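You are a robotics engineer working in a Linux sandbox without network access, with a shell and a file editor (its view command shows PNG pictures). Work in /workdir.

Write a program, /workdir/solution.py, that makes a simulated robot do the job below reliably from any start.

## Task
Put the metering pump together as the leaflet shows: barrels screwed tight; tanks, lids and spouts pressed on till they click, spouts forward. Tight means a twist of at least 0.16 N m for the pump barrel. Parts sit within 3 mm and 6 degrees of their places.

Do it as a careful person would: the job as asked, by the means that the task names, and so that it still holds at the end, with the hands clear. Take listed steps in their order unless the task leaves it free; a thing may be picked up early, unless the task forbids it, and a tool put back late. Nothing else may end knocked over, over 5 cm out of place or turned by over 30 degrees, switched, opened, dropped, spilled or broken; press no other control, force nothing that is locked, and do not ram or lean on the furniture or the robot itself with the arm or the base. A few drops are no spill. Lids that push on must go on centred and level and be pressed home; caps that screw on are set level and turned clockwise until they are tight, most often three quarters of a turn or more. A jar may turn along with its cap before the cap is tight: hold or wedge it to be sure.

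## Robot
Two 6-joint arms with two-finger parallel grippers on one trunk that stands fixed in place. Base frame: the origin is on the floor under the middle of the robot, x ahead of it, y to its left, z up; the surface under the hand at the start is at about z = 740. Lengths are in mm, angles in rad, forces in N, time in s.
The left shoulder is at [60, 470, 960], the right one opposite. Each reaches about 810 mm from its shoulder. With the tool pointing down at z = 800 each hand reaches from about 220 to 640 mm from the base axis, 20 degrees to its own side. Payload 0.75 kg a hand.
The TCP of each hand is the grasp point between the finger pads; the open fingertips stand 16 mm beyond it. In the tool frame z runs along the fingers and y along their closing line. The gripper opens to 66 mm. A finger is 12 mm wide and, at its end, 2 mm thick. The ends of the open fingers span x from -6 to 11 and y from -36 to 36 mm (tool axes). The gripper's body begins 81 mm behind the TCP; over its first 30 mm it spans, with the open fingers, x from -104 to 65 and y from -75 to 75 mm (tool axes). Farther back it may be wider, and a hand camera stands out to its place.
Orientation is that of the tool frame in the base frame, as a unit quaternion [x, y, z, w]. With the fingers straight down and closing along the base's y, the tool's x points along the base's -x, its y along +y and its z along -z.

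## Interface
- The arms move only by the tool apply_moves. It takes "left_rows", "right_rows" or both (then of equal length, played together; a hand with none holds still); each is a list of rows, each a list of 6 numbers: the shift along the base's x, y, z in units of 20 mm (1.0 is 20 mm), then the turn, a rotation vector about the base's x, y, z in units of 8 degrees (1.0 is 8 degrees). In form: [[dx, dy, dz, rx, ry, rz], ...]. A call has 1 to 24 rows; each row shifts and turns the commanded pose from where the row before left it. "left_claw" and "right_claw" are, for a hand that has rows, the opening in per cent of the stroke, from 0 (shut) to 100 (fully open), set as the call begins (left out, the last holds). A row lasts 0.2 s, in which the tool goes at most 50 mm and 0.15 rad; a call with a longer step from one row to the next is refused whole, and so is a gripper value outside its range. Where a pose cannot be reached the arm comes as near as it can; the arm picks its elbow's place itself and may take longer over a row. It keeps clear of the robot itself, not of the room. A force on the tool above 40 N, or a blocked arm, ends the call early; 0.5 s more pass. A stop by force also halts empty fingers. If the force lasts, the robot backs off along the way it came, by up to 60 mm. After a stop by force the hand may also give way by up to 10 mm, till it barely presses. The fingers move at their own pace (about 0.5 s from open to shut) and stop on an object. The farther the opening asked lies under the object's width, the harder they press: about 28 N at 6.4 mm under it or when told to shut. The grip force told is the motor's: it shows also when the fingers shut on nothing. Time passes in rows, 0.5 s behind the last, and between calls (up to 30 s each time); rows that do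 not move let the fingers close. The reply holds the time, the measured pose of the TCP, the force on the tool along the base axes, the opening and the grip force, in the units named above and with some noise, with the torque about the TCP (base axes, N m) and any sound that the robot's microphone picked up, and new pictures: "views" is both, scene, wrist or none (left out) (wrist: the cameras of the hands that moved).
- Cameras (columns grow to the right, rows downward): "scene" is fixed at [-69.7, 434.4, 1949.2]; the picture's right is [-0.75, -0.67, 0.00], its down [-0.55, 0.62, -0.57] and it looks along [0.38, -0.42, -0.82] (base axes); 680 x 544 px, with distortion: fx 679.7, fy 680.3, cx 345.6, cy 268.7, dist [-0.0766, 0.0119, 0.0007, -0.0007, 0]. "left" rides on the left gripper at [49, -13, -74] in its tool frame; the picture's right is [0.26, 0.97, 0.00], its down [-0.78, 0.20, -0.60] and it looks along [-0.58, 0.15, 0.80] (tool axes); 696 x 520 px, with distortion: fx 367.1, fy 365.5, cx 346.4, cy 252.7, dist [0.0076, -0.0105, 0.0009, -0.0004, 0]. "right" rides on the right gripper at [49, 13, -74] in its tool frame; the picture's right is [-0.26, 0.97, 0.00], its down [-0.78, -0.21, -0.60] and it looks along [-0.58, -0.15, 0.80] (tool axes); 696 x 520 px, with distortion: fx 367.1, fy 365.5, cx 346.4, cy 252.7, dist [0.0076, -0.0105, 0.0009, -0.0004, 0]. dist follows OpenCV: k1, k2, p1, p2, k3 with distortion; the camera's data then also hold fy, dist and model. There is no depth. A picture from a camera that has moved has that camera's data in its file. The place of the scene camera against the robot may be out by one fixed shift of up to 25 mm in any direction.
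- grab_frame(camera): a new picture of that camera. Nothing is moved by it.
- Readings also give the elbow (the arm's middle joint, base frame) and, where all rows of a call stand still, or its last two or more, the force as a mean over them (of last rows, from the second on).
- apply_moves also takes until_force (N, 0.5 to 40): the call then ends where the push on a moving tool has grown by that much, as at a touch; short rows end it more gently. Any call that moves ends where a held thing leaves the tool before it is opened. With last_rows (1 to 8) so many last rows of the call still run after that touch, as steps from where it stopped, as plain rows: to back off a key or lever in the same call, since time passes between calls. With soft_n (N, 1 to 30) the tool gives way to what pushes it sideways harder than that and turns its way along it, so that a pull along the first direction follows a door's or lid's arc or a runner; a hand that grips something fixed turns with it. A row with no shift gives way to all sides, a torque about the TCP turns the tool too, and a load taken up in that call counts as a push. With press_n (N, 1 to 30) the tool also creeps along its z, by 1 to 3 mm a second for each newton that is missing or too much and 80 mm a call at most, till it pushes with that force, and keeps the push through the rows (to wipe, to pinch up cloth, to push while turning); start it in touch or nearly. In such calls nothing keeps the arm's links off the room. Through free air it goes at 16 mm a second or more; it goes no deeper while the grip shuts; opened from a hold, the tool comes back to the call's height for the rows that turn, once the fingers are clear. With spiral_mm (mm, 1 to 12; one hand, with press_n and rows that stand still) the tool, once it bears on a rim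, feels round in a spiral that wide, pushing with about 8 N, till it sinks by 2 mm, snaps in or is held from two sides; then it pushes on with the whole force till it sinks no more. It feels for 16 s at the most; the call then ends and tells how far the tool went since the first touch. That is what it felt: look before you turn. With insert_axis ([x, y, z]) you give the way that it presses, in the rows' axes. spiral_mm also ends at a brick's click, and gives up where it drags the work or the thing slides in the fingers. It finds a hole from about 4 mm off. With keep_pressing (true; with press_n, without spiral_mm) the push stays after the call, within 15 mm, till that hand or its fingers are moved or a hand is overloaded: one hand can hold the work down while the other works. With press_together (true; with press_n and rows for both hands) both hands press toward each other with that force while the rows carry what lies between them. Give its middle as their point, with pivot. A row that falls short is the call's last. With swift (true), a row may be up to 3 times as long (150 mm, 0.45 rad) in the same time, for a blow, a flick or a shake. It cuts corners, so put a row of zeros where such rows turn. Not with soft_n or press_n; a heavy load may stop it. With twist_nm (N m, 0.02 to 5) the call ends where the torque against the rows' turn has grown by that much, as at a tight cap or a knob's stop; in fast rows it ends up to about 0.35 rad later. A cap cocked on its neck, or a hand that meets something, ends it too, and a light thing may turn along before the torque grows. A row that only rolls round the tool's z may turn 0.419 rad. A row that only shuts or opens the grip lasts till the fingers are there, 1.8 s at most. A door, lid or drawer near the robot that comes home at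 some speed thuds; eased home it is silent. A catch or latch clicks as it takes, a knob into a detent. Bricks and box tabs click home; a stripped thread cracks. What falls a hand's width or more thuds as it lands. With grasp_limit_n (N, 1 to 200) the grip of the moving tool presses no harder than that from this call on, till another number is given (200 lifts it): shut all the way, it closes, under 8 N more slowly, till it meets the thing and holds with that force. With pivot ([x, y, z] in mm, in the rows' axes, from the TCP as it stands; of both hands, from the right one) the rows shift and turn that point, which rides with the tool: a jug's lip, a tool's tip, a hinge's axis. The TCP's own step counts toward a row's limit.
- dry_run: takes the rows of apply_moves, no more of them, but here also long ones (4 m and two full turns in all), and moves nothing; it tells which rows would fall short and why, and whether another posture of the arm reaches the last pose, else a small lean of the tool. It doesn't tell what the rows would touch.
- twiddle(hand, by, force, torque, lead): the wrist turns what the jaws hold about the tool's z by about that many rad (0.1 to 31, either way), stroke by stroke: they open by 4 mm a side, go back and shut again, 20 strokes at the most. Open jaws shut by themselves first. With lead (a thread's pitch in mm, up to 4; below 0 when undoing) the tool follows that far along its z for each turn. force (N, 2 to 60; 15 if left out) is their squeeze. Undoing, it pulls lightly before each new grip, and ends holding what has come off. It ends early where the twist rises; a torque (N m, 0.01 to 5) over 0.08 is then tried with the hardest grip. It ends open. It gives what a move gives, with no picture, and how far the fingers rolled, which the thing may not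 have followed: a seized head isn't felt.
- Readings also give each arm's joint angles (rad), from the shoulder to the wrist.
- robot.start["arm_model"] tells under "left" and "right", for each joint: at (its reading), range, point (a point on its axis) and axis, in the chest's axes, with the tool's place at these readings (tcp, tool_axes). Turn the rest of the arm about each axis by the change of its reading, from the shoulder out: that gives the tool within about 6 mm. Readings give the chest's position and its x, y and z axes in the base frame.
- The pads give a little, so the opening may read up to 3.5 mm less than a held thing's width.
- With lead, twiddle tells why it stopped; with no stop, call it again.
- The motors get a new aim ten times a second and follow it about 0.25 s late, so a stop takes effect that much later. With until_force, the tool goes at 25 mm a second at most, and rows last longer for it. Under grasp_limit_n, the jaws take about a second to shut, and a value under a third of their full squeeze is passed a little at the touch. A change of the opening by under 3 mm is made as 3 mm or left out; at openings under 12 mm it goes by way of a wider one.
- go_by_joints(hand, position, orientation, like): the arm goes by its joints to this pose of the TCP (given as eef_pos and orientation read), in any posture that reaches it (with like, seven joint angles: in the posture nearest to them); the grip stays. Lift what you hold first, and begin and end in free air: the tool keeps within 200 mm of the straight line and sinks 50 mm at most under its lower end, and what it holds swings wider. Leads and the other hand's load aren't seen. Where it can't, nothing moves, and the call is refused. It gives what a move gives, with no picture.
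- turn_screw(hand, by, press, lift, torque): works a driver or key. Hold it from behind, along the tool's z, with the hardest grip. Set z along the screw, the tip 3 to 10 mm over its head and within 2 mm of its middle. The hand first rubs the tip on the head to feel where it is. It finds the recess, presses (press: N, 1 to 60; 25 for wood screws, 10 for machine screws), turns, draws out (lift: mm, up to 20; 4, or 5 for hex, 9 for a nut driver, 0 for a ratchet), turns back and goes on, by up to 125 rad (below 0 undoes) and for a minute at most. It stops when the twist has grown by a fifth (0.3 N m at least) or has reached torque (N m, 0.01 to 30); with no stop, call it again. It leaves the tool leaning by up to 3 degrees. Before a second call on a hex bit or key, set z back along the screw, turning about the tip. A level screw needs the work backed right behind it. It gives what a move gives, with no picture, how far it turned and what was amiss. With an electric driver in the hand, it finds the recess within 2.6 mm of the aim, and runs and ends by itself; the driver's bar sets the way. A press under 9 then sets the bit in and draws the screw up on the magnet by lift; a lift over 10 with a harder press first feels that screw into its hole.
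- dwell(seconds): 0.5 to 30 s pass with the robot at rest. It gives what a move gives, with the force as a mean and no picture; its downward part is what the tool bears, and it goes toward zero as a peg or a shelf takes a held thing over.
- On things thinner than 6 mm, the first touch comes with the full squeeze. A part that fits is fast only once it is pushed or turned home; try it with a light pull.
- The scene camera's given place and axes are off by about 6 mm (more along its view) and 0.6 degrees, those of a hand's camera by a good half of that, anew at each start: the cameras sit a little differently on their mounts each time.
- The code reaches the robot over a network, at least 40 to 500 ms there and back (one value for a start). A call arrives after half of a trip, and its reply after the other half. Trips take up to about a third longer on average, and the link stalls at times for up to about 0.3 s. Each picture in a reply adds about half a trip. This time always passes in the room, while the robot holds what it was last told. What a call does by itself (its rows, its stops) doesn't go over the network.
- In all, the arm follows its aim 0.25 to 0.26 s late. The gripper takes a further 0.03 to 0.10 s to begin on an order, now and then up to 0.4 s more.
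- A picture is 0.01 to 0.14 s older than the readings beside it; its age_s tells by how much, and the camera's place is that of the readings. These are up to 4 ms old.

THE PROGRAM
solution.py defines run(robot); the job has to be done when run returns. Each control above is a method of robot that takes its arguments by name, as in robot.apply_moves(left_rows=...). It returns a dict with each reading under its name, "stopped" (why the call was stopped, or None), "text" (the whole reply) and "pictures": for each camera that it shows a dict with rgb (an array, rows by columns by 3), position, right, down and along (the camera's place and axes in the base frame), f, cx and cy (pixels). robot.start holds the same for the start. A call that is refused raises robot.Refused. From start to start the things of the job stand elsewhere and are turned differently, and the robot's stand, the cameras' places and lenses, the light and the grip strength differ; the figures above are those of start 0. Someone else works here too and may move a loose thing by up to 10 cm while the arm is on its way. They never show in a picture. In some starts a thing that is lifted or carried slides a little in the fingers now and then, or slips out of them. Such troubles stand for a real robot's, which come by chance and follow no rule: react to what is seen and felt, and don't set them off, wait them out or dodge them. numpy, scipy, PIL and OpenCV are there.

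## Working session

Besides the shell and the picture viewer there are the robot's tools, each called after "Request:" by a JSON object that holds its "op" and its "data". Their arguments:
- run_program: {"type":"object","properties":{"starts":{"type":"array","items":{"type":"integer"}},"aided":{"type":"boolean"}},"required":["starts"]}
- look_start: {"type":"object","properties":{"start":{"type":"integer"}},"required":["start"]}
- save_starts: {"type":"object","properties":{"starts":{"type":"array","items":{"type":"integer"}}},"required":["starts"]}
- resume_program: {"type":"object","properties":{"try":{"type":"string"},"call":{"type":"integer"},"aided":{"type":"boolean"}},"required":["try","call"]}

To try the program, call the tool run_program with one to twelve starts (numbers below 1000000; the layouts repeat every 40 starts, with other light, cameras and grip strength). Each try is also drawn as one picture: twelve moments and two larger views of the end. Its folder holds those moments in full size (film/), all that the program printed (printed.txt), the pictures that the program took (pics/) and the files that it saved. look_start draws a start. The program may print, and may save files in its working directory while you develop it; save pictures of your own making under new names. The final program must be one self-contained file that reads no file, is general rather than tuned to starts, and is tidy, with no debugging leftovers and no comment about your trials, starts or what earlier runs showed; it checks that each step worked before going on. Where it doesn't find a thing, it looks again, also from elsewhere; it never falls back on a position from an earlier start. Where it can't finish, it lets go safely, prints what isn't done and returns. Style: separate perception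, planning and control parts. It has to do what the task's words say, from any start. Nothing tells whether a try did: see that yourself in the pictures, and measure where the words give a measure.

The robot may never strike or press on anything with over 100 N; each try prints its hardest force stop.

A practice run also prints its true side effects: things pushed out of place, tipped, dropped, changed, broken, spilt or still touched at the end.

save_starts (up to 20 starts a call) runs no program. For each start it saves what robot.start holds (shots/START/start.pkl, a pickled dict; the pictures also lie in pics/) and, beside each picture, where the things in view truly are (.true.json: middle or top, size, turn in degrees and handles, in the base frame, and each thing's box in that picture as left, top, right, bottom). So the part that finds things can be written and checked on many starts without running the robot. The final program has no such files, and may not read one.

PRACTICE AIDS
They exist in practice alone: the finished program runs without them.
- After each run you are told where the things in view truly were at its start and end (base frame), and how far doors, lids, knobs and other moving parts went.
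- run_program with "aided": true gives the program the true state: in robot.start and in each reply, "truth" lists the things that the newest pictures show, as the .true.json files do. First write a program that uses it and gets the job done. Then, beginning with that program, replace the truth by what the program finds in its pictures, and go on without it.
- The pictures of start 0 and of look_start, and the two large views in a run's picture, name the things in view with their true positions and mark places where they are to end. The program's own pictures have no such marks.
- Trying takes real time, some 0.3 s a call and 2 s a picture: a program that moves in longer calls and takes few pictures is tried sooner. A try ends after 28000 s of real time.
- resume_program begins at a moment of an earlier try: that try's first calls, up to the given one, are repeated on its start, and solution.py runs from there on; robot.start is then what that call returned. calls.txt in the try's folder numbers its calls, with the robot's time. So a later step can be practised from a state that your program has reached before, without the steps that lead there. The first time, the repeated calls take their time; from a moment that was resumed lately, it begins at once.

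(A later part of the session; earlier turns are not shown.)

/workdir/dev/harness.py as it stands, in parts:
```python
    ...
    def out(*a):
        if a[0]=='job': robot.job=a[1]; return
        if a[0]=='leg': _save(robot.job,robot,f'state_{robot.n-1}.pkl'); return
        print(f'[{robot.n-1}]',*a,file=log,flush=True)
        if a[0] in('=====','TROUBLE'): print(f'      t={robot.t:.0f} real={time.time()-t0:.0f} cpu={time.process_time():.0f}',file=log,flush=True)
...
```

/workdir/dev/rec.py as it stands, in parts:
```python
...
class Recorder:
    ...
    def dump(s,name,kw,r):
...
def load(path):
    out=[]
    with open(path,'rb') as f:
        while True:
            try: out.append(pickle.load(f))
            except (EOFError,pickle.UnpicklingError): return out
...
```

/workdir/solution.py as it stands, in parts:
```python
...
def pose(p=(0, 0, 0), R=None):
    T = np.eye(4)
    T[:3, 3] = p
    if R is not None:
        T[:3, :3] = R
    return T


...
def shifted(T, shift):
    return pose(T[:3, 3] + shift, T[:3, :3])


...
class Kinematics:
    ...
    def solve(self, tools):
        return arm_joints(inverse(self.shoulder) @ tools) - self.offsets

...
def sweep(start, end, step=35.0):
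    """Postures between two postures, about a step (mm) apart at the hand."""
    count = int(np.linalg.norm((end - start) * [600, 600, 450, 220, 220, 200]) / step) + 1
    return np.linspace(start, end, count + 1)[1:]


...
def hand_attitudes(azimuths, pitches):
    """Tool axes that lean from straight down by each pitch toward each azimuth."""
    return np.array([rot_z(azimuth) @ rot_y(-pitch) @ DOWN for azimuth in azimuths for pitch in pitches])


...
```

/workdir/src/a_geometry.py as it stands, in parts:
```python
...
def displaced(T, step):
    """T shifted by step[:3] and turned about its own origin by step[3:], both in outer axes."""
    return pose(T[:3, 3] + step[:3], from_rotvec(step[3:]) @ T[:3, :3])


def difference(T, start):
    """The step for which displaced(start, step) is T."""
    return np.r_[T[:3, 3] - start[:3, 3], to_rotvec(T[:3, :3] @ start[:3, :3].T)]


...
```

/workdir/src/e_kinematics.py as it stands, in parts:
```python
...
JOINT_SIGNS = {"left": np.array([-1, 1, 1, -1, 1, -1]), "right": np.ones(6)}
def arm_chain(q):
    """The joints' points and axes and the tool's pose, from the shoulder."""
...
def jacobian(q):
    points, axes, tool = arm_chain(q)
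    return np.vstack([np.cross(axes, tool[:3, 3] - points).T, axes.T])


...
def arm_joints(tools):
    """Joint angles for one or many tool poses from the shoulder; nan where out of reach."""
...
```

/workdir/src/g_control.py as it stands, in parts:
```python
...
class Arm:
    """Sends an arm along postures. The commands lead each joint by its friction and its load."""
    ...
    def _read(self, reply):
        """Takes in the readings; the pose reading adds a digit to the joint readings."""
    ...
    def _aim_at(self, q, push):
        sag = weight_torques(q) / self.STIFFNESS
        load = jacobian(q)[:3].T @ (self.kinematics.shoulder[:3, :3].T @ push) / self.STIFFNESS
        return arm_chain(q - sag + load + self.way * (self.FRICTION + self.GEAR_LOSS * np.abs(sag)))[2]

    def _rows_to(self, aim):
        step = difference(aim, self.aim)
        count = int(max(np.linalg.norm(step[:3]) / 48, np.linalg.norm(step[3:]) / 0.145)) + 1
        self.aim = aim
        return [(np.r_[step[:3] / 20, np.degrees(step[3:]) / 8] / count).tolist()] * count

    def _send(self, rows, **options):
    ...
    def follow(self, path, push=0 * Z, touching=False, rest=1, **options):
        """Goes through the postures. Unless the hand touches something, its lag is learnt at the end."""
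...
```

```bash
cd /workdir/dev && cat > servo.py <<'E'
"aims and reached joints of a recorded run"
from rec import *
from g_control import *
def series(run,hand):
    C=load(f'/workdir/runs/{run}/calls.pkl'); st=C[0][2]
    a=Arm.__new__(Arm); a.hand=hand; a.origin=np.round(np.add(st["chest position"], st["arm_model"][hand]["point"][1]))
    a._read(st); aim=None; out=[]
    for n,(name,kw,d) in enumerate(C):
        if f'{hand}_joint angles' not in d: continue
        a._read(d)
        if aim is None: aim=arm_chain(a.q)[2]
        rows=kw.get(f'{hand}_rows')
        if rows is None: continue
        path=[]
        for r in rows: aim=displaced(aim,np.r_[np.array(r[:3])*20,np.radians(np.array(r[3:])*8)]); path.append(arm_joints(aim))
        out.append(dict(n=n,q=a.q.copy(),path=np.array(path),force=a.force.copy(),coarse=np.array(d[f"{hand}_joint angles"])[[0,1,3,4,5,6]]*JOINT_SIGNS[hand],t=d['t']))
        if d.get('stopped'): break
    return out
if __name__=='__main__':
    np.set_printoptions(precision=1)
    S=series(sys.argv[1],sys.argv[2]); a,b=map(int,sys.argv[3:5]); q0=None
    for s in S:
        if a<=s['n']<=b:
            if q0 is None: q0=s['q']; l0=s['path'][-1]
            print(s['n'],len(s['path']),'first',(s['path'][0]-l0)*1e3,'aim',(s['path'][-1]-l0)*1e3,'q',(s['q']-q0)*1e3,'lag',(s['path'][-1]-l0-s['q']+q0)*1e3)
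E
python servo.py 016_start15 left 78 88; python servo.py 016_start20 right 312 320;python servo.py 016_start20 right 327 333
python - <<'E'
from servo import *
import matplotlib; matplotlib.use('Agg'); import matplotlib.pyplot as plt
S=series('016_start20','right'); Q=np.array([s['q'] for s in S])
for j in range(6):
    P=np.linspace(0.0006,0.005,40000); r=np.abs(np.exp(2j*np.pi*np.unique(Q[:,j].round(4))[:,None]/P).mean(0)); print(j,P[r.argmax()],r.max(), 2*np.pi/P[r.argmax()])
E
```

```text
78 6 first [ -8.  -56.7 -20.7  -8.6   9.4   8.7] aim [0. 0. 0. 0. 0. 0.] q [0. 0. 0. 0. 0. 0.] lag [0. 0. 0. 0. 0. 0.]
79 6 first [ -9.9 -63.1   0.2  -7.8  -4.7   5.2] aim [ -1.9  -6.4  20.9   0.8 -14.1  -3.5] q [-1.2  1.5 12.1 -1.1 -5.  -4.1] lag [-0.7 -8.   8.8  1.9 -9.2  0.5]
80 6 first [ -9.9 -61.1  -9.2  -8.1   2.6   6. ] aim [-1.9 -4.4 11.5  0.6 -6.9 -2.8] q [-2.8  1.2 -0.3  1.6  1.5 -5.8] lag [ 0.8 -5.6 11.9 -1.  -8.4  3. ]
81 6 first [ -9.7 -64.    0.4  -7.8  -4.    5.5] aim [ -1.7  -7.4  21.1   0.8 -13.4  -3.2] q [ 0.4  2.5  0.2 -1.3  4.1 -0.4] lag [ -2.1  -9.9  20.9   2.  -17.5  -2.8]
82 6 first [-10.8 -64.2   2.3  -7.6  -5.6   4.2] aim [ -2.8  -7.6  23.1   1.  -15.   -4.6] q [-2.   4.4  2.7  3.  -3.8 -3.9] lag [ -0.8 -12.   20.4  -2.  -11.2  -0.7]
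83 6 first [-11.3 -67.7   7.7  -7.5  -7.4   3.5] aim [ -3.3 -11.1  28.5   1.1 -16.8  -5.3] q [ -5.9   2.7   8.    5.4  -3.1 -11.4] lag [  2.6 -13.8  20.4  -4.2 -13.7   6.1]
84 6 first [-10.1 -67.9   5.5  -7.7  -5.    5. ] aim [ -2.1 -11.4  26.2   0.9 -14.5  -3.8] q [-3.4 -0.8 10.1 -0.6 -4.9 -5.3] lag [  1.3 -10.5  16.2   1.4  -9.6   1.6]
85 6 first [ -9.1 -68.2   5.6  -7.9  -5.    6.1] aim [ -1.1 -11.6  26.3   0.7 -14.5  -2.7] q [-2.  -1.5 15.3  1.9 -5.6 -5.9] lag [  1.  -10.1  11.   -1.2  -8.9   3.2]
86 1 first [ -1.   -9.4  28.8   0.9 -19.2  -3.2] aim [ -1.   -9.4  28.8   0.9 -19.2  -3.2] q [ -1.8  -0.8  17.1   1.5 -10.   -5.9] lag [ 0.7 -8.5 11.8 -0.6 -9.2  2.7]
87 1 first [ -1.   -7.1  31.3   1.1 -23.9  -3.7] aim [ -1.   -7.1  31.3   1.1 -23.9  -3.7] q [ -1.6   0.4  17.    1.7 -12.6  -6.5] lag [  0.6  -7.6  14.3  -0.6 -11.3   2.9]
88 1 first [ -1.   -4.8  33.7   1.2 -28.6  -4.1] aim [ -1.   -4.8  33.7   1.2 -28.6  -4.1] q [ -1.3   4.5  17.4   1.4 -15.9  -6.5] lag [  0.3  -9.3  16.3  -0.1 -12.7   2.4]
312 7 first [  3.5 -31.   -5.5   4.9   4.8  -3.2] aim [0. 0. 0. 0. 0. 0.] q [0. 0. 0. 0. 0. 0.] lag [0. 0. 0. 0. 0. 0.]
313 7 first [  2.5 -38.6   5.5   3.8  -2.   -3.4] aim [ -2.9 -11.3  17.9   0.2  -7.1  -1. ] q [-2.9 -8.2  3.9  0.4  0.5 -3.2] lag [-0.  -3.1 14.  -0.2 -7.5  2.2]
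314 6 first [  5.3 -74.3  12.1   6.7  -7.5  -5.2] aim [ -2.7 -16.7  34.6  -1.7 -17.9   3. ] q [ -5.4 -14.1  23.2   2.1 -15.7   1.9] lag [ 2.7 -2.6 11.4 -3.8 -2.2  1.2]
315 6 first [  6.2 -77.   18.2   5.8 -10.5  -3. ] aim [ -1.8 -19.4  40.7  -2.6 -20.8   5.1] q [ -3.6 -14.6  26.9  -0.2 -12.6   1.3] lag [ 1.8 -4.8 13.8 -2.5 -8.3  3.8]
316 7 first [  2.3 -50.   31.8   1.5 -16.2   1.3] aim [ -1.5 -15.2  30.5  -1.8 -15.1   3.4] q [ -1.6 -15.2  26.4  -2.8 -14.8   3.7] lag [ 0.1  0.   4.1  1.1 -0.2 -0.3]
317 6 first [  5.9 -72.6   7.7   6.9  -4.8  -5.4] aim [ -2.1 -15.1  30.4  -1.5 -15.2   2.8] q [ -3.8 -19.6  29.7   0.1 -20.7   3.6] lag [ 1.7  4.6  0.6 -1.7  5.5 -0.8]
318 6 first [  5.9 -75.8  17.6   5.8 -11.1  -3.1] aim [ -2.  -18.2  40.1  -2.6 -21.5   5.1] q [ -4.9 -16.8  35.8  -0.2 -24.6   2.6] lag [ 2.9 -1.5  4.3 -2.4  3.1  2.4]
319 7 first [  2.2 -50.8  34.4   1.3 -17.9   1.8] aim [ -1.4 -17.9  36.4  -2.3 -18.    4.6] q [ -5.4 -21.   31.9   0.5 -21.8   0.5] lag [ 3.9  3.1  4.4 -2.8  3.8  4.1]
320 1 first [ -1.4 -15.8  38.8  -3.1 -22.4   6.1] aim [ -1.4 -15.8  38.8  -3.1 -22.4   6.1] q [ -5.2 -20.5  40.   -0.5 -31.2   3.3] lag [ 3.8  4.7 -1.1 -2.6  8.8  2.8]
327 7 first [  5.9 -40.3  14.8   0.5  -6.5   2.6] aim [0. 0. 0. 0. 0. 0.] q [0. 0. 0. 0. 0. 0.] lag [0. 0. 0. 0. 0. 0.]
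328 7 first [  3.8 -33.5  -7.9   4.6   6.3  -4.9] aim [ -0.4   1.8 -14.4   2.1  11.9  -4.6] q [ -1.1   4.1 -16.5   8.5  15.4 -10.7] lag [ 0.7 -2.2  2.1 -6.4 -3.5  6. ]
329 7 first [  3.3 -30.8 -20.3   6.3  15.4  -8.6] aim [ -1.    4.8 -23.3   3.3  17.4  -7.3] q [-1.1 -8.5 -2.6  3.7  3.1 -3.4] lag [  0.1  13.3 -20.8  -0.4  14.4  -3.9]
330 6 first [  6.9 -57.4 -31.2  10.2  18.  -12.1] aim [ -1.1   2.  -11.6   1.9   8.8  -4.3] q [-0.9 -3.5 -9.2  3.6  4.  -4.9] lag [-0.2  5.5 -2.4 -1.7  4.8  0.5]
331 6 first [  6.7 -64.2 -13.2   8.5   7.3  -8.6] aim [-1.2 -4.8  6.4  0.3 -1.9 -0.8] q [ -0.8 -10.8  12.    1.9  -9.8   0.1] lag [-0.5  6.  -5.6 -1.7  7.9 -0.9]
332 6 first [  6.4 -65.3 -10.8   8.4   5.9  -8.6] aim [-1.6 -5.9  8.8  0.2 -3.3 -0.8] q [ -2.3 -13.5  15.2   3.2 -11.4  -1.8] lag [ 0.7  7.6 -6.3 -3.   8.2  1.1]
333 1 first [-1.6 -3.8 11.3 -0.5 -7.7  0.8] aim [-1.6 -3.8 11.3 -0.5 -7.7  0.8] q [ -2.5 -13.9  26.2   1.8 -19.3   1.3] lag [  0.8  10.1 -14.9  -2.3  11.7  -0.5]Traceback (most recent call last):
  File "<stdin>", line 2, in <module>
ModuleNotFoundError: No module named 'matplotlib'
```

```bash
cd /workdir/dev && python - <<'E'
from servo import *
S=series('016_start20','right'); Q=np.array([s['q'] for s in S])
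for j in range(6):
    P=np.linspace(0.0006,0.005,20000); r=np.abs(np.exp(2j*np.pi*np.unique(Q[:,j].round(4))[:,None]/P).mean(0)); print(j,P[r.argmax()],r.max(), 2*np.pi/P[r.argmax()])
E
ls /workdir/runs/ | tail -16; grep -h -A0 settle /workdir/runs/01[123]*/*.txt | head -60 | cut -c1-150
```

```text
0 0.0006125406270313515 0.16299924795449863 10257.581342205398
1 0.0009344167208360418 0.15566792666831766 6724.179016785885
2 0.0017458172908645432 0.20855643595108944 3598.99362897712
3 0.0017458172908645432 0.3255535833627749 3598.99362897712
4 0.002303105155257763 0.18953002440900893 2728.136530299405
5 0.001745377268863443 0.46089156635734063 3599.9009608226875
010_start5
010_start6
010_start8
011_start15
011_start20
011_start27
012_start15
012_start20
012_start27
013_start5
014_start15
014_start20
015_start15
015_start20
016_start15
016_start20
[36]     settle [ 0.05 -0.47 -0.44] [-0.29 -0.08 -0.15]
--
[45]     settle [-0.23 -0.05  0.31] [ 0.04  0.12 -0.25]
--
[66]     settle [-0.75  0.48  0.27] [ 0.12 -0.01  0.3 ]
--
[83]     settle [-1.23 -0.21  0.5 ] [-0.21  0.16  0.08]
[84]     settle [-1.03 -0.66 -2.47] [-0.46  0.13  0.24]
[85]     settle [-1.09  0.86  0.54] [0.23 0.24 0.05]
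[86]     settle [-0.34 -0.7  -1.8 ] [-0.07  0.31 -0.03]
[87]     settle [ 0.6  -0.45  0.33] [-0.09  0.2  -0.02]
--
[104]     settle [ 0.34 -1.06  0.08] [-0.04 -0.21  0.08]
[105]     settle [0.57 0.47 0.1 ] [ 0.22 -0.04 -0.4 ]
--
[122]     settle [-0.73 -0.01  0.01] [-0.16  0.16  0.13]
--
[139]     settle [-1.4  -1.29 -2.84] [-0.15  0.37 -0.12]
[140]     settle [2.15 0.26 2.2 ] [-0.22 -0.13 -0.17]
[141]     settle [-0.36 -0.19  0.19] [ 0.13 -0.02  0.01]
--
[36]     settle [-0.38  0.13 -0.37] [ 0.    0.08 -0.19]
--
[44]     settle [ 0.48  0.45 -0.1 ] [ 0.04  0.12 -0.01]
[45]     settle [ 0.1  -0.76 -0.76] [-0.01 -0.03  0.16]
[46]     settle [0.07 1.98 2.99] [ 0.24 -0.16  0.12]
[47]     settle [ 0.26 -0.06 -0.82] [ 0.21 -0.19 -0.  ]
--
[66]     settle [ 0.3  -0.44 -0.25] [ 0.21  0.26 -0.14]
--
[78]     settle [-1.15  0.2  -1.32] [-0.27  0.29 -0.17]
[79]     settle [-0.45 -0.76 -1.08] [0.09 0.07 0.04]
[80]     settle [ 0.43 -0.77  0.42] [ 0.17 -0.12  0.16]
--
[92]     settle [-0.11 -2.01 -2.02] [-0.51  0.09  0.05]
[93]     settle [2.36 2.83 4.9 ] [ 0.95 -0.58  0.07]
[94]     settle [-2.65 -2.85 -3.96] [-0.4   0.54  0.12]
[95]     settle [ 1.74 -0.23 -0.28] [-0.43  0.02 -0.3 ]
[96]     settle [-0.24 -0.09 -1.58] [0.03 0.15 0.01]
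--
[108]     settle [-1.58 -1.34 -1.71] [-0.48  0.24  0.34]
[109]     settle [-0.65 -0.77 -0.91] [-0.05  0.22  0.03]
[110]     settle [2.13 1.11 2.39] [ 0.32 -0.4  -0.21]
[111]     settle [-0.67 -0.67 -5.39] [-0.17  0.42 -0.13]
[112]     settle [2.91 1.   5.6 ] [ 0.13 -0.55  0.16]
--
[124]     settle [-0.48 -0.14 -0.01] [0.22 0.28 0.05]
--
[135]     settle [-0.35 -0.09 -0.29] [0.04 0.1  0.09]
--
[146]     settle [-0.    0.47  0.49] [ 0.4  -0.1   0.13]
--
[157]     settle [-0.9   0.04 -1.84] [-0.02  0.38  0.12]
[158]     settle [ 0.71 -1.36 -0.16] [-0.54  0.16 -0.2 ]
[159]     settle [ 0.41 -0.77  0.75] [-0.15  0.01 -0.14]
--
[171]     settle [ 0.59 -0.02  0.03] [ 0.18 -0.04  0.26]
--
[182]     settle [-0.69 -0.55 -1.09] [-0.18  0.26  0.02]
[183]     settle [-0.35 -0.65  0.78] [-0.14  0.26  0.11]
```

```bash
cd /workdir/dev && cat exp2.py exp3.py exp4.py exp5.py | cut -c1-220; ls ../runs/00[5-8]*
```

```text
def run(robot):
    print(os.getcwd(),os.cpu_count(),os.path.exists('/workdir/dev'))
    b=Bot(robot); b.rec(robot.start,'start')
    T=robot.start['truth']
    base=[t for t in T if t['name']=='pump base'][0]['centre']
    def azim(h,p): return np.degrees(np.arctan2(p[1]-SH[h][1],p[0]-60))
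    def home(h): b.go(h,[300,330 if h=='left' else -330,1020],DOWN)
    home('left');home('right')
    for h in ('right','left'):
        for t in T:
            c=np.array(t['centre'])
            if t['name'] in('pump base','green carrying board','pump leaflet'): continue
            if (c[1]>base[1])!=(h=='left'): continue
            az=azim(h,c)
            b.look(h,c,az,10,0,190,tag=t['name'],pix=(0,-0.15))
        az=azim(h,base)
        for pitch,d in((0,300),(-20,250),(-30,180),(15,200)):
            b.look(h,base,az,pitch,0,d,tag='base',pix=(0,-0.25))
        home(h)
    b.save()
import sys; sys.path.insert(0,'/workdir/dev')
from kin0 import *
def run(robot):
    b=Bot(robot); b.rec(robot.start,'start')
    T=robot.start['truth']
    base=np.array([t for t in T if t['name']=='pump base'][0]['centre'])
    def azim(h,p): return np.degrees(np.arctan2(p[1]-SH[h][1],p[0]-60))
    def home(h): b.go(h,[300,330 if h=='left' else -330,1020],DOWN)
    home('left');home('right')
    P=np.array([330,130,980.])
    for roll,claw in((0,100),(-90,100),(-90,0),(-180,100)):
        b.go('left',P,tool(-90,0,0)@Rz(rad(-90-roll)),left_claw=claw,still=4,tag='grip',views='wrist')
        b.look('right',P+[0,0,70],75,50,0,260,pix=(0,-0.3),tag='gripview')
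    b.go('left',P,tool(-45,0,0))
    home('left');home('right')
    rng=np.random.default_rng(1)
    for h in SH:
        n=0
        while n<22:
            az=azim(h,base)+rng.uniform(-45,45); pitch=rng.uniform(-5,50); d=rng.uniform(170,330); roll=rng.uniform(-25,25)
            R=tool(az,pitch,roll); c,Rc=CAM[h]; dd=Rc@np.array([rng.uniform(-.2,.2),rng.uniform(-.45,-0.2),1.]); dd/=np.linalg.norm(dd)
            p=base+[0,0,10]-R@(c+dd*d)
            q=ik(h,p,R)
            if q is None or p[2]<(880 if np.abs(p-base)[:2].max()>70 else 850) or q[2]<0.6 or q[4]<0.35 or p[0]<240 or (p+R@c)[2]<880: continue
            n+=1
            b.go(h,p,R,views='wrist',still=2,tag='base')
            if n%4==0:
                v=rng.normal(size=3); v[2]=abs(v[2]); v*=15/np.linalg.norm(v)
                if b.go(h,p+v,R,tag='wig'): b.go(h,p,R,views='wrist',still=2,tag='base2')
        R=tool(azim(h,base),35); p=base+[0,0,120]
        b.go(h,p,R,still=3,tag='step0')
        for ax in (X,Y,Z):
            for s in (2,2,2,2,2,-2,-2,-2,-2,-2,-2,-2,-2,2,2,2):
                p=p+ax*s; b.go(h,p,R,still=1,tag='step')
        for k in range(3):
            b.r=robot.dwell(seconds=3); b.rec(b.r,'dwell')
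        home(h)
    b.save()
    print('\n'*5+'-'*3000)
import sys; sys.path.insert(0,'/workdir/dev')
from kin0 import *
def run(robot):
    b=Bot(robot); b.rec(robot.start,'start')
    b.go('left',[450,330,1030],tool(-25,35));b.go('right',[450,-230,1030],tool(25,35))
    for c in (100,80,60,45,30,15,0):
        b.r=robot.apply_moves(left_rows=[[0]*6]*4,right_rows=[[0]*6]*4,left_claw=c,right_claw=c,views='wrist'); b.rec(b.r,'w')
        print(c,b.r['left_gripper_width'],b.r['right_gripper_width'],b.r['left_finger_force'],b.r['t'])
    b.save()
import sys; sys.path.insert(0,'/workdir/dev')
from kin0 import *
def run(robot):
    b=Bot(robot); h='left'
    B=np.array([t['centre'] for t in robot.start['truth'] if t['name']=='pump base'][0]); B[2]=750
    def step(q,tag,rows=1,still=0,**kw):
        p,R=fk(h,q); dp=p-b.cmd[h][0]; rv=logR(R@b.cmd[h][1].T)
        b.r=robot.apply_moves(left_rows=[list(dp/rows/20)+list(np.degrees(rv)/rows/8)]*rows+[[0]*6]*still,**kw); b.cmd[h]=[p,R]; b.rec(b.r,tag)
    def raw(rows,tag,**kw):
        b.r=robot.apply_moves(left_rows=rows,**kw)
        for r in rows: b.cmd[h]=[b.cmd[h][0]+np.array(r[:3])*20,expR(np.radians(r[3:])*8)@b.cmd[h][1]]
        b.rec(b.r,tag)
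    def wait(t,tag): b.r=robot.dwell(seconds=t); b.rec(b.r,tag)
    b.go('right',[280,-400,1050],tool(0,0))
    b.go(h,B+[0,0,260],tool(-40,20),left_claw=0)
    b.go(h,B+[15,0,130],tool(-40,20))
    q0=ik(h,*b.cmd[h]); q=q0.copy()
    for s in (1,-1):
        q=q+s*np.array([1,-1,1,1,1,1])*0.07; step(q,'creep',3)
        for t in (.5,.5,1,2,4,8,16): wait(t,'creep')
    for s in (1,-1):
        for i in range(22):
            q=q+s*np.array([.7,-2.5,1.5,.7,.7,.7])*0.001; step(q,'stair')
    b.go(h,B+[15,0,75],tool(-40,20))
    for i in range(16): raw([[0,0,-.2,0,0,0]],'press')
    for i in range(16): raw([[0,0,.2,0,0,0]],'press')
    raw([[0,0,-.1,0,0,0]]*24,'until',until_force=6)
    wait(1,'until')
    for i in range(12): raw([[0,0,.2,0,0,0]],'until')
    b.cmd[h]=b.pose(h); b.go(h,B+[15,0,52],tool(-40,20),tag='pn')
    raw([[0]*6]*10,'pn',press_n=15,insert_axis=[0,0,-1]); wait(1,'pn')
    raw([[0]*6]*10,'pn',press_n=25,insert_axis=[0,0,-1]); wait(1,'pn')
    for i in range(12): raw([[0,0,.2,0,0,0]],'pn')
    b.save()
../runs/005_start5:
calls.txt
film
film.png
i000_left.png
i000_right.png
i000_scene.png
i003_right.png
i004_right.png
i005_right.png
i006_right.png
i007_right.png
i008_right.png
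i009_right.png
i010_right.png
i012_left.png
i013_left.png
i014_left.png
i015_left.png
i016_left.png
i017_left.png
i018_left.png
i019_left.png
i020_left.png
i021_left.png
log.pkl
pics
printed.txt
solution.py

../runs/006_start13:
calls.txt
film
film.png
i000_left.png
i000_right.png
i000_scene.png
i003_left.png
i004_right.png
i005_left.png
i006_right.png
i007_left.png
i008_right.png
i009_left.png
i010_right.png
i014_left.png
i015_left.png
i016_left.png
i017_left.png
i019_left.png
i020_left.png
i021_left.png
i022_left.png
i023_left.png
i025_left.png
i026_left.png
i027_left.png
i028_left.png
i029_left.png
i031_left.png
i032_left.png
i033_left.png
i034_left.png
i035_left.png
i037_left.png
i038_left.png
i039_left.png
i040_left.png
i041_left.png
i043_left.png
i044_left.png
i045_left.png
i099_right.png
i100_right.png
i101_right.png
i102_right.png
i104_right.png
i105_right.png
i106_right.png
i107_right.png
i108_right.png
i110_right.png
i111_right.png
i112_right.png
i113_right.png
i114_right.png
i116_right.png
i117_right.png
i118_right.png
i119_right.png
i120_right.png
i122_right.png
i123_right.png
i124_right.png
i125_right.png
i126_right.png
i128_right.png
i129_right.png
i130_right.png
log.pkl
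pics
printed.txt
solution.py

../runs/007_start3:
calls.txt
film
film.png
i000_left.png
i000_right.png
i000_scene.png
i003_left.png
i003_right.png
i004_left.png
i004_right.png
i005_left.png
i005_right.png
i006_left.png
i006_right.png
i007_left.png
i007_right.png
i008_left.png
i008_right.png
i009_left.png
i009_right.png
log.pkl
pics
printed.txt
solution.py

../runs/008_start5:
calls.txt
film
film.png
log.pkl
pics
printed.txt
solution.py
```

```bash
cd /workdir && cat > dev/exp10.py <<'E'
import sys; sys.path.insert(0,'/workdir/dev')
from rec import *
from g_control import *
def run(robot):
    robot=Recorder(robot); arms=[Arm(robot,h) for h in ('left','right')]; out=[]
    for a in arms: a.follow(sweep(a.q,a.parked))
    for a,p,az,pitch in ((arms[0],[430,0,930],-30,10),(arms[1],[500,-90,930],45,35)):
        T=pose(p,hand_attitudes([math.radians(az)],[math.radians(pitch)])[0]); q=a.kinematics.solve(T)
        a.follow(sweep(a.q,q)); way=np.sign(a.kinematics.solve(shifted(T,-3*Z))-q)
        def rows(q,w):
            a.way=w; return a._rows_to(a._aim_at(q,0*Z))
        def go(tag,R):
            a._send(R); out.append((a.hand,tag,a.q.copy(),arm_joints(a.aim),q,way,a.force))
        U=np.array([4,12,7,5,5,5])/1000; zero=[[0.]*6]
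        def ramp_in(size,n): 
            R=rows(q-way*U*size,-way)+zero
            for s in np.linspace(size,0,n+1): R+=rows(q-way*U*s,way)
            return R
        def dither(n,amp):
            R=[]
            for k in range(n): R+=rows(q,way*(-1)**k*amp*(1-k/n))
            return R+rows(q,0*way)
        def slowdither(n,amp):
            R=[]
            for k in range(n): R+=rows(q,way*(-1)**k*amp*(1-k/n))+zero
            return R+rows(q,0*way)
        for tag,f in (('now',lambda:ramp_in(1,3)),('slow',lambda:ramp_in(1.5,14)),('mid',lambda:ramp_in(4,6)),('fast',lambda:ramp_in(4,2)),('dither',lambda:dither(16,2.2)),('slowd',lambda:slowdither(10,1.8))):
            for k in range(7): go(tag,f())
        go('pre',ramp_in(2,4))
        for k in range(36): go('stair',rows(q+way*0.001*k,way))
        a.follow(sweep(a.q,a.parked))
    pickle.dump(out,open('out.pkl','wb'))
E
cp dev/exp10.py solution.py
```

```text
(no output)
```

Request:
{"op": "run_program", "data": {"starts": [15,20], "aided": true}}

```text
start 15: the program ran to its end; ended at 365 s after 167 calls; force stops 0; side effects: none; picture: runs/017_start15/film.png
truly, at the start (base frame, mm): strainer middle [526.0, -303.0, 767.0], turned 102.0 degrees; piston middle [370.0, -250.0, 795.0], turned 90.0 degrees; strainer middle [626.0, -367.0, 767.0], turned 64.0 degrees; piston middle [370.0, -310.0, 795.0], turned 90.0 degrees; yoke middle [430.0, 336.0, 770.0], turned 104.0 degrees; resin tank middle [628.0, 132.0, 797.0], turned -3.0 degrees; tank lid middle [566.0, 313.0, 759.0], turned 36.0 degrees; pump barrel middle [472.0, 142.0, 779.0], turned -92.0 degrees; spout middle [366.0, 358.0, 785.0], turned 173.0 degrees; hardener tank middle [579.0, -431.0, 797.0], turned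 -157.0 degrees; tank lid middle [508.0, -210.0, 759.0], turned 25.0 degrees; pump barrel middle [493.0, -444.0, 779.0], turned -150.0 degrees; spout middle [563.0, 193.0, 785.0], turned 155.0 degrees; pump base middle [435.0, -50.0, 770.0], turned -90.0 degrees; green carrying board middle [470.0, -50.0, 751.0], turned -90.0 degrees
truly, at the end (base frame, mm): strainer middle [526.0, -303.0, 767.0], turned 102.0 degrees; piston middle [370.0, -250.0, 795.0], turned 90.0 degrees; strainer middle [626.0, -367.0, 767.0], turned 64.0 degrees; piston middle [370.0, -310.0, 795.0], turned 90.0 degrees; yoke middle [430.0, 336.0, 770.0], turned 104.0 degrees; resin tank middle [628.0, 132.0, 797.0], turned -3.0 degrees; tank lid middle [566.0, 313.0, 759.0], turned 36.0 degrees; pump barrel middle [472.0, 142.0, 779.0], turned -92.0 degrees; spout middle [366.0, 358.0, 785.0], turned 173.0 degrees; hardener tank middle [579.0, -431.0, 797.0], turned -157.0 degrees; tank lid middle [508.0, -210.0, 759.0], turned 25.0 degrees; pump barrel middle [493.0, -444.0, 779.0], turned -150.0 degrees; spout middle [563.0, 193.0, 785.0], turned 155.0 degrees; teal t-shirt middle [707.0, 618.0, 786.0], its own corners (two of the hem, then the upper outer ends) [[712.0, 646.0, 786.0], [614.0, 608.0, 741.0], [690.0, 644.0, 741.0], [780.0, 499.0, 741.0]], the middle of its top edge [695.0, 589.0, 747.0], 12% lying open

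start 20: the program ran to its end; ended at 388 s after 167 calls; force stops 0; side effects: none; picture: runs/017_start20/film.png
truly, at the start (base frame, mm): strainer middle [600.0, -399.0, 767.0], turned -77.0 degrees; piston middle [420.0, -250.0, 795.0], turned 90.0 degrees; strainer middle [527.0, -419.0, 767.0], turned -85.0 degrees; piston middle [420.0, -310.0, 795.0], turned 90.0 degrees; yoke middle [513.0, 235.0, 770.0], turned 102.0 degrees; resin tank middle [624.0, 131.0, 797.0], turned -137.0 degrees; tank lid middle [670.0, 272.0, 759.0], turned -7.0 degrees; pump barrel middle [484.0, -194.0, 779.0], turned 0.0 degrees; spout middle [405.0, 325.0, 785.0], turned -155.0 degrees; hardener tank middle [620.0, -213.0, 797.0], turned -175.0 degrees; tank lid middle [539.0, -259.0, 759.0], turned 80.0 degrees; pump barrel middle [478.0, -413.0, 779.0], turned -115.0 degrees; spout middle [563.0, 346.0, 785.0], turned 135.0 degrees; pump base middle [485.0, -50.0, 770.0], turned -90.0 degrees; green carrying board middle [520.0, -50.0, 751.0], turned -90.0 degrees
truly, at the end (base frame, mm): strainer middle [600.0, -399.0, 767.0], turned -77.0 degrees; strainer middle [527.0, -419.0, 767.0], turned -85.0 degrees; piston middle [420.0, -310.0, 795.0], turned 90.0 degrees; yoke middle [513.0, 235.0, 770.0], turned 102.0 degrees; resin tank middle [624.0, 131.0, 797.0], turned -137.0 degrees; tank lid middle [670.0, 272.0, 759.0], turned -7.0 degrees; pump barrel middle [484.0, -194.0, 779.0], turned 0.0 degrees; spout middle [405.0, 325.0, 785.0], turned -155.0 degrees; hardener tank middle [620.0, -213.0, 797.0], turned -175.0 degrees; pump barrel middle [478.0, -413.0, 779.0], turned -115.0 degrees; spout middle [563.0, 346.0, 785.0],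 turned 135.0 degrees
```

```bash
cd /workdir/dev && cat > an10.py <<'E'
from rec import *
from g_control import *
np.set_printoptions(precision=1)
for run in sys.argv[1:]:
    O=pickle.load(open(f'/workdir/runs/{run}/out.pkl','rb'))
    for h in ('left','right'):
        for tag in dict.fromkeys(o[1] for o in O):
            L=[o for o in O if o[0]==h and o[1]==tag]
            if len(L)<2 or tag=='stair': continue
            E=np.array([(o[2]-o[4])*o[5] for o in L])*1e3; P=np.array([difference(arm_chain(o[2])[2],arm_chain(o[4])[2])[:3] for o in L])
            print(run[-2:],h,f'{tag:7}','mean',E.mean(0),'sd',E.std(0),'| mm mean',P.mean(0),'sd',P.std(0).round(2).tolist())
    if 'stair' in [o[1] for o in O] and run==sys.argv[1]:
      for h in ('left','right'):
        L=[o for o in O if o[0]==h and o[1]=='stair']; E=np.array([(o[2]-o[4])*o[5] for o in L])*1e3
        print(h,L[0][4].round(2).tolist(),L[0][5]); 
        for j in range(6): print(j,' '.join(f'{x:.0f}' for x in E[:,j]))
E
python an10.py 017_start15 017_start20
```

```text
15 left now     mean [  0.   -6.8 -11.1   2.5  -9.    4.3] sd [0.  4.  6.2 2.9 3.4 3.9] | mm mean [-1.6 -1.3 -0.6] sd [0.8, 0.38, 1.0]
15 left slow    mean [ 0.   4.8 17.8  3.  14.7  4.9] sd [ 0.   8.  20.3  1.5 15.1  1.4] | mm mean [-1.7 -1.1 -2.5] sd [0.71, 0.96, 1.65]
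15 left mid     mean [ 0.   7.1 33.3  2.1 29.8 -1.7] sd [0.  4.5 6.4 1.3 5.4 1.7] | mm mean [-0.2 -0.1 -5.8] sd [0.3, 0.35, 1.5]
15 left fast    mean [ 0.   8.8 34.3  0.3 32.6 -1. ] sd [ 0.  10.2 16.4  1.9  8.2  2.9] | mm mean [-0.9 -1.2 -5.1] sd [0.74, 1.11, 1.04]
15 left dither  mean [ 0.  11.  25.4  2.6 29.4  1.4] sd [ 0.   8.5 10.5  1.1  6.3  1.5] | mm mean [ 0.6 -1.4 -0.9] sd [0.55, 0.86, 3.33]
15 left slowd   mean [ 0.   2.4 22.1  1.6 30.  -0.8] sd [ 0.   4.1 13.9  1.5  8.4  1.3] | mm mean [ 1.1 -1.6 -4.9] sd [0.73, 0.76, 4.45]
15 right now     mean [0.  1.9 6.4 1.9 3.8 1.9] sd [0.  2.3 4.9 2.7 3.1 3. ] | mm mean [-1.7  0.2 -3.1] sd [0.8, 1.02, 1.02]
15 right slow    mean [ 0.   9.3 -1.3 -2.2  2.3  0.8] sd [0.  4.7 4.  3.6 1.4 3.1] | mm mean [ 0.3  0.3 -4.7] sd [1.34, 0.62, 1.45]
15 right mid     mean [ 0.  13.  -9.2 -9.3 -0.1 -5.4] sd [0.  1.9 2.5 3.4 2.5 4.8] | mm mean [ 2.2  0.5 -4. ] sd [0.43, 0.45, 0.61]
15 right fast    mean [  0.   10.7 -10.2 -15.6  -1.7 -16.3] sd [0.  4.3 4.4 3.6 4.1 5.3] | mm mean [ 1.8  1.  -2.6] sd [0.92, 1.27, 1.19]
15 right dither  mean [ 0.  12.9 -2.1 -9.4 10.6 -3.7] sd [0.  3.8 5.6 4.7 7.1 7.3] | mm mean [ 2.9 -0.5 -5.6] sd [0.72, 0.89, 3.12]
15 right slowd   mean [  0.   15.3  -2.8 -10.2  11.5  -2.4] sd [0.  6.  8.1 5.3 4.4 7.6] | mm mean [ 3.4 -0.8 -6.6] sd [0.71, 1.53, 2.3]
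left [-0.93, 0.86, 0.65, 0.07, 1.47, -0.4] [ 0. -1.  1.  1. -1. -1.]
0 -0 -0 -0 -0 -0 -0 -0 0 0 0 0 -0 -0 -0 -0 -0 -0 -0 0 0 0 0 -0 -0 -0 0 0 -0 -0 0 0 0 0 0 0 0
1 -9 -7 -7 -6 7 7 7 8 9 10 11 11 11 12 13 13 13 14 14 14 14 15 15 15 16 16 17 18 19 19 19 27 29 29 29 30
2 0 2 2 2 30 24 24 23 23 34 34 18 23 24 25 32 25 25 25 24 24 23 23 23 23 24 31 32 32 32 29 47 44 43 43 43
3 2 2 2 2 8 8 7 7 7 13 13 13 13 13 13 21 19 19 19 18 24 25 24 24 25 25 31 32 32 33 33 35 34 34 34 35
4 15 15 15 14 36 30 30 28 29 39 39 28 33 33 34 41 34 34 34 35 35 35 36 36 36 35 42 44 43 44 40 59 54 53 53 53
5 -1 -1 -1 -1 6 6 5 5 5 5 5 11 11 11 11 18 17 17 17 17 18 18 22 22 22 22 29 29 29 28 28 29 28 30 30 30
right [0.69, 0.46, 1.48, 0.09, 0.6, -0.15] [ 0.  1.  1.  1. -1. -1.]
0 0 0 0 0 0 -0 0 -0 -0 -0 0 0 0 0 0 0 0 0 0 0 0 0 0 0 0 0 0 0 0 0 0 0 0 0 0 0
1 17 18 19 19 21 23 24 24 24 25 25 26 25 26 27 32 33 33 33 34 35 37 39 39 43 43 44 44 45 45 48 48 48 48 48 49
2 0 0 9 11 11 11 11 12 12 16 17 19 23 26 27 26 25 25 25 26 25 25 25 25 25 25 25 25 28 28 28 35 36 42 42 43
3 -16 -16 -14 -9 -13 -7 -6 -6 -6 -6 -6 -5 -6 -6 -6 1 -6 -6 -6 -6 -6 -2 -1 -2 -2 -2 10 14 15 16 17 17 17 17 19 19
4 18 18 25 25 23 24 24 25 25 31 32 34 37 41 41 32 32 32 32 33 33 35 36 35 37 37 38 38 39 42 44 50 50 56 56 58
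5 -9 -9 -8 -5 -5 -2 0 0 0 -0 -0 -0 -0 -0 -0 3 2 2 2 2 2 2 2 2 2 2 14 19 21 23 23 23 23 24 25 25
20 left now     mean [ 0.   0.4  8.3 -4.3  2.2 -0.4] sd [0.  2.6 4.  1.4 3.2 1.8] | mm mean [-1.3  0.3 -2.5] sd [0.32, 0.15, 1.1]
20 left slow    mean [ 0.  13.6 36.6 -3.1 26.  -1. ] sd [ 0.   4.9 13.   0.7 10.2  1.8] | mm mean [-0.7  0.9 -3.2] sd [0.52, 0.73, 1.31]
20 left mid     mean [ 0.  16.4 50.2 -3.6 39.  -8. ] sd [0.  2.9 5.1 1.9 3.5 1.9] | mm mean [ 0.4  1.7 -5.7] sd [0.39, 0.3, 1.39]
20 left fast    mean [ 0.  10.7 39.6 -0.3 33.9 -3.4] sd [0.  3.2 4.6 1.  3.  1.3] | mm mean [ 1.3  1.3 -5.7] sd [0.25, 0.34, 0.73]
20 left dither  mean [ 0.  21.2 43.9 -2.  39.3 -3.5] sd [0.  1.6 3.  1.7 2.8 0.3] | mm mean [ 1.4  0.7 -0.7] sd [0.57, 0.34, 1.61]
20 left slowd   mean [ 0.  11.8 39.8 -2.3 37.7 -3.6] sd [0.  4.3 5.8 2.  4.9 0.4] | mm mean [ 2.  1. -5.] sd [0.6, 0.56, 1.96]
20 right now     mean [ 0.   2.2 -0.2  3.7 -1.7  4.1] sd [0.  1.6 2.  3.7 0.7 3.7] | mm mean [-0.3 -0.  -1.4] sd [0.54, 0.47, 0.79]
20 right slow    mean [ 0.   8.6 -5.2  3.1  0.7  3.4] sd [0.  5.3 5.8 5.4 3.9 7.3] | mm mean [ 1.1  0.7 -2.8] sd [1.01, 0.7, 1.61]
20 right mid     mean [  0.   14.5 -15.   -4.2  -2.3  -0.7] sd [0.  1.5 2.1 4.6 2.3 5.3] | mm mean [ 3.8  0.6 -2.9] sd [0.5, 0.35, 0.58]
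20 right fast    mean [  0.   10.5 -12.3 -10.9  -2.3  -8.7] sd [0.  0.8 1.5 2.  1.9 2.2] | mm mean [ 3.5 -0.2 -1.6] sd [0.2, 0.15, 0.55]
20 right dither  mean [ 0.  10.9 -7.9 -6.8  4.6 -1. ] sd [0.  1.6 4.  6.2 4.8 7.9] | mm mean [ 3.7 -0.5 -2.8] sd [0.37, 0.55, 1.64]
20 right slowd   mean [ 0.  14.4 -3.9 -9.  12.  -2.5] sd [0.  1.7 2.6 5.  3.7 6.1] | mm mean [ 4.3 -1.1 -5.6] sd [0.63, 0.44, 0.83]
```

```bash
cd /workdir/dev && cat > an11.py <<'E'
from servo import *
np.set_printoptions(precision=1)
run,hand=sys.argv[1:3]
C=load(f'/workdir/runs/{run}/calls.pkl'); S=series(run,hand)
S=S[-38:-1]; s0=S[0]
for s in S:
    d=C[s['n']][2]; F=np.r_[d[f'{hand}_wrist_force'],np.array(d[f'{hand}_wrist_torque'])*1000]; tau=-jacobian(s['q']).T@F/1000
    lag=(s['path'][-1]-s['q'])*1e3
    print(s['n'],'q',(s['q']-s0['q'])*1e3,'lag',lag,'tau',np.round(tau,2).tolist(),'miss',difference(arm_chain(s['q'])[2],arm_chain(s['path'][-1])[2])*[1,1,1,1e3,1e3,1e3])
print(C[S[3]['n']][1]); print(C[S[3]['n']][2]['text'])
E
python an11.py 017_start15 left; tail -5 ../runs/017_start15/calls.txt | cut -c1-300
```

```text
49 q [0. 0. 0. 0. 0. 0.] lag [ -7.5 -24.  -39.3  13.4  36.6 -12.7] tau [0.79, 1.65, 4.43, 0.22, 4.19, -0.04] miss [  1.3   1.2 -26.4  15.7  25.2  -8.8]
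50 q [ 0.  -2.3  2.   0.4 -0.1  0. ] lag [ -7.5 -22.7 -40.1  14.   35.6 -13.7] tau [0.28, 2.11, 4.88, 0.06, 4.47, 0.02] miss [  1.1   1.4 -26.   16.   25.9  -9.8]
51 q [ 0.  -2.6  1.9  0.4  0.1  0. ] lag [ -7.5 -23.4 -38.9  15.   34.5 -14.7] tau [0.39, 1.16, 4.08, 0.1, 4.1, -0.0] miss [  0.9   1.3 -26.1  16.2  27.1 -10.8]
52 q [ 0.1 -2.8  2.   0.4  0.3  0.1] lag [ -7.6 -24.3 -37.9  15.9  33.2 -15.7] tau [0.44, 1.23, 3.88, 0.1, 3.81, 0.01] miss [  0.7   1.3 -26.3  16.6  28.4 -11.7]
53 q [  0.1 -16.2  29.7   6.4 -21.5  -7.2] lag [ -7.5 -12.  -64.4  10.9  53.9  -9.5] tau [0.01, -1.54, 0.11, 0.05, 1.1, 0.01] miss [  1.2   2.2 -27.   13.5  21.1  -7. ]
54 q [  0.  -16.2  23.6   6.4 -15.4  -7. ] lag [ -7.5 -13.1 -57.2  11.9  46.8 -10.7] tau [0.88, 0.99, 3.37, 0.19, 3.32, 0.03] miss [  1.    2.1 -25.5  13.9  22.4  -7.7]
55 q [  0.5 -16.4  23.7   5.2 -15.2  -6.8] lag [ -7.9 -13.9 -56.1  14.1  45.5 -11.9] tau [0.16, 0.73, 3.14, 0.0, 3.19, 0.06] miss [  0.8   2.1 -25.7  13.6  24.6  -8.5]
56 q [  0.7 -17.5  22.6   5.3 -13.7  -6.7] lag [ -8.1 -13.8 -53.9  15.   42.9 -13. ] tau [0.35, -2.82, -2.01, 0.19, -0.58, 0.02] miss [  0.7   2.1 -25.1  13.5  25.4  -9.3]
57 q [  0.8 -18.   22.2   4.8 -13.9  -6.6] lag [ -8.3 -14.3 -52.4  16.5  42.1 -14.1] tau [0.04, -3.12, -2.14, 0.09, -0.56, 0.01] miss [  0.6   1.9 -24.9  12.7  26.4 -10.2]
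58 q [  0.8 -19.4  34.1  11.4 -24.   -6.4] lag [ -8.2 -14.  -63.1  10.9  51.2 -15.3] tau [-0.11, 1.88, 4.58, -0.15, 4.12, -0.03] miss [  1.3   2.7 -28.   17.5  22.6 -11.9]
59 q [  0.7 -19.7  33.8  11.4 -24.   -6.4] lag [ -8.1 -14.8 -61.7  11.9  50.1 -16.3] tau [-0.46, -0.83, 1.03, -0.08, 1.71, 0.05] miss [  1.1   2.5 -28.   17.4  23.6 -13. ]
60 q [  0.4 -20.6  18.2  11.6 -12.8 -12. ] lag [ -7.9 -15.  -44.9  12.7  37.9 -11.7] tau [0.36, 0.19, 1.68, 0.08, 1.8, -0.03] miss [  1.3   1.8 -22.9  12.6  22.   -7.9]
61 q [  0.5 -20.7  22.8  11.5 -18.6 -12.2] lag [ -8.  -15.9 -48.4  13.8  42.6 -12.6] tau [0.29, 2.14, 4.51, -0.05, 3.9, -0.03] miss [  1.4   1.5 -24.5  11.9  22.6  -9.1]
62 q [  0.4 -21.1  23.5  11.5 -18.7 -12.2] lag [ -7.9 -16.5 -48.   14.8  41.7 -13.5] tau [-0.13, 1.84, 4.4, -0.21, 3.97, -0.05] miss [  1.1   1.4 -24.8  12.3  24.  -10.2]
63 q [  0.5 -21.9  24.7  11.5 -19.2 -12.2] lag [ -7.9 -16.8 -48.1  15.8  41.1 -14.6] tau [0.75, 1.21, 3.56, 0.1, 3.36, 0.03] miss [  0.9   1.4 -25.   12.7  25.2 -11.2]
64 q [  0.6 -21.9  31.7  18.8 -26.  -19.3] lag [ -8.  -17.9 -53.9   9.5  46.9  -8.5] tau [0.32, 0.4, 2.61, 0.04, 2.78, -0.01] miss [  1.9   2.2 -27.3  16.3  21.5  -5.4]
65 q [  0.4 -22.1  24.7  17.  -19.2 -18.5] lag [ -7.8 -18.7 -45.8  12.2  39.  -10.3] tau [-0.16, -2.51, -1.96, -0.01, -0.7, 0.02] miss [  1.3   1.8 -25.4  15.5  23.9  -6.9]
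66 q [  0.5 -23.   24.9  17.1 -19.3 -18.4] lag [ -7.9 -18.8 -44.9  13.2  38.1 -11.4] tau [0.11, -2.56, -1.82, 0.08, -0.52, 0.02] miss [  1.2   1.8 -25.2  15.2  24.6  -7.8]
67 q [  0.9 -23.2  24.4  17.1 -19.5 -18.9] lag [ -8.3 -19.7 -43.3  14.2  37.2 -11.9] tau [0.46, -0.31, 1.41, 0.13, 1.82, -0.0] miss [  1.3   1.7 -25.3  14.7  25.4  -7.9]
68 q [  1.  -23.5  24.   16.6 -19.9 -18.9] lag [ -8.4 -20.4 -41.8  15.6  36.5 -12.9] tau [0.43, -2.84, -1.5, 0.16, -0.03, 0.01] miss [  1.2   1.5 -25.3  14.1  26.4  -8.8]
69 q [  0.9 -23.7  23.2  22.4 -20.2 -19. ] lag [ -8.3 -21.3 -39.8  10.8  35.8 -13.8] tau [0.2, -0.63, 1.17, 0.08, 1.65, -0.01] miss [  2.    1.9 -25.1  16.8  22.3  -9.6]
70 q [  0.8 -23.9  22.9  22.8 -20.6 -19. ] lag [ -8.2 -22.1 -38.4  11.5  35.1 -14.8] tau [-0.11, -0.59, 0.86, -0.02, 1.31, -0.02] miss [  2.    1.7 -25.1  16.7  22.7 -10.6]
71 q [  0.4 -24.2  23.   22.3 -21.5 -23.1] lag [ -7.8 -22.9 -37.3  12.9  35.  -11.7] tau [0.32, 0.63, 3.11, 0.06, 3.19, -0.02] miss [  1.6   1.2 -25.3  15.1  24.1  -8.1]
72 q [  0.4 -24.5  22.9  22.3 -21.4 -23.1] lag [ -7.8 -23.7 -36.1  13.9  33.9 -12.7] tau [0.95, -0.28, 1.38, 0.3, 1.83, -0.05] miss [  1.5   1.1 -25.4  15.3  25.2  -9. ]
73 q [  0.5 -24.8  22.9  22.7 -21.5 -23.1] lag [ -7.9 -24.4 -35.   14.5  32.9 -13.8] tau [0.23, 0.76, 2.59, 0.03, 2.56, -0.01] miss [  1.4   1.1 -25.5  15.7  25.9  -9.9]
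74 q [  0.9 -25.6  23.3  22.8 -20.6 -23. ] lag [ -8.2 -24.7 -34.3  15.4  31.  -14.9] tau [0.73, 0.17, 2.12, 0.19, 2.38, -0.05] miss [  1.3   1.3 -25.5  16.5  27.4 -10.6]
75 q [  0.9 -26.5  30.3  29.4 -27.3 -30. ] lag [ -8.3 -24.8 -40.2   9.8  36.6  -8.9] tau [0.3, 1.98, 4.71, 0.01, 4.21, -0.01] miss [  2.2   2.  -27.3  19.   23.7  -4.9]
76 q [  0.5 -27.6  32.   30.7 -28.8 -30.2] lag [ -7.9 -24.7 -40.8   9.5  37.1  -9.7] tau [0.12, 1.66, 4.41, -0.05, 4.07, 0.01] miss [  2.1   1.9 -27.4  19.5  23.5  -6.2]
77 q [  0.5 -27.9  31.9  30.7 -28.7 -30.2] lag [ -7.9 -25.5 -39.6  10.5  35.9 -10.7] tau [0.05, 0.13, 2.31, -0.01, 2.58, 0.01] miss [  1.9   1.8 -27.5  19.7  24.6  -7.1]
78 q [  0.9 -28.1  32.1  30.7 -29.  -29.9] lag [ -8.3 -26.3 -38.6  11.4  35.1 -12. ] tau [-0.0, -1.84, -0.33, 0.11, 0.8, 0.02] miss [  2.    1.8 -27.7  19.8  25.6  -7.9]
79 q [  0.9 -28.5  29.   30.8 -25.4 -29.9] lag [ -8.3 -27.  -34.4  12.4  30.5 -13. ] tau [-0.14, -1.98, -1.35, 0.09, -0.3, 0.02] miss [  1.7   1.8 -26.9  20.4  26.9  -8.6]
80 q [  1.5 -36.7  46.6  32.8 -43.8 -30.1] lag [ -8.9 -19.8 -50.8  11.4  47.8 -13.8] tau [0.61, 1.53, 4.54, 0.1, 4.24, 0.0] miss [  2.5   1.6 -27.5  14.8  21.2 -10.5]
81 q [  1.7 -37.9  43.5  32.4 -39.2 -29.9] lag [ -9.1 -19.7 -46.6  12.8  42.3 -15. ] tau [0.12, -3.05, -2.14, 0.16, -0.58, -0.02] miss [  2.2   1.8 -26.2  15.3  22.9 -11.1]
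82 q [  1.7 -38.2  42.6  32.5 -38.1 -31.8] lag [ -9.  -20.5 -44.7  13.7  40.1 -14.1] tau [-0.07, -1.96, -0.91, 0.08, 0.21, -0.01] miss [  2.    1.8 -26.2  15.3  24.3 -10. ]
83 q [  1.8 -38.6  42.4  32.5 -38.  -31.8] lag [ -9.1 -21.  -43.2  14.6  38.9 -15.1] tau [0.05, -2.05, -0.77, 0.15, 0.4, -0.0] miss [  1.9   1.7 -26.1  15.2  25.1 -10.9]
84 q [  1.8 -39.3  42.4  32.9 -38.3 -31.8] lag [ -9.1 -21.4 -42.2  15.2  38.2 -16.2] tau [-0.08, -1.8, -0.76, 0.06, 0.28, -0.04] miss [  1.8   1.6 -26.   15.2  25.5 -11.9]
85 q [1016.1 -799.2  783.6  -58.4  142.7  326.3] lag [-14.7 -36.   18.7  21.7   9.7 -13.1] tau [0.11, -0.07, 2.73, -0.02, 2.26, 0.03] miss [  9.3   2.1  -8.1 -21.7   6.1  -0.1]
{'left_rows': [[0.008795473677110976, 0.004734672613025737, 0.015411553459304627, -0.002654581183453849, -0.00911257115993661, 0.007209782990466218]]}
t: 153.3
left_eef_pos: [431.4, -1.7, 925.9]
left_orientation: [0.259, 0.962, -0.023, 0.088]
left_wrist_force: [11.8, -16.2, 1.2]
left_wrist_torque: [0.11, 0.14, 0.01]
left_gripper_width: 65.9
left_finger_force: 0.1
left_joint angles: [0.927, 0.869, 0.0, 0.654, -0.07, 1.452, 0.403]
left_elbow: [221.0, 255.9, 1108.0]
right_eef_pos: [372.4, -567.3, 1096.9]
right_orientation: [0.15, 0.989, -0.003, 0.009]
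right_wrist_force: [0.0, -0.5, -0.6]
right_wrist_torque: [0.0, 0.01, 0.01]
right_gripper_width: 65.9
right_finger_force: 0.1
right_joint angles: [-0.298, -0.113, 0.0, 1.576, -0.005, 1.66, 0.002]
right_elbow: [83.9, -477.0, 1265.0]
left joints allow a turn about the tool's z of: [3.316, -2.618]
chest position: [-0.0, -0.1, 960.1]
chest axes: [[1.0, 0.0, 0.0], [0.0, 1.0, 0.0], [0.0, 0.0, 1.0]]
163 356.9 s apply_moves
164 357.6 s apply_moves
165 358.4 s apply_moves
166 359.2 s apply_moves
167 364.5 s apply_moves
```

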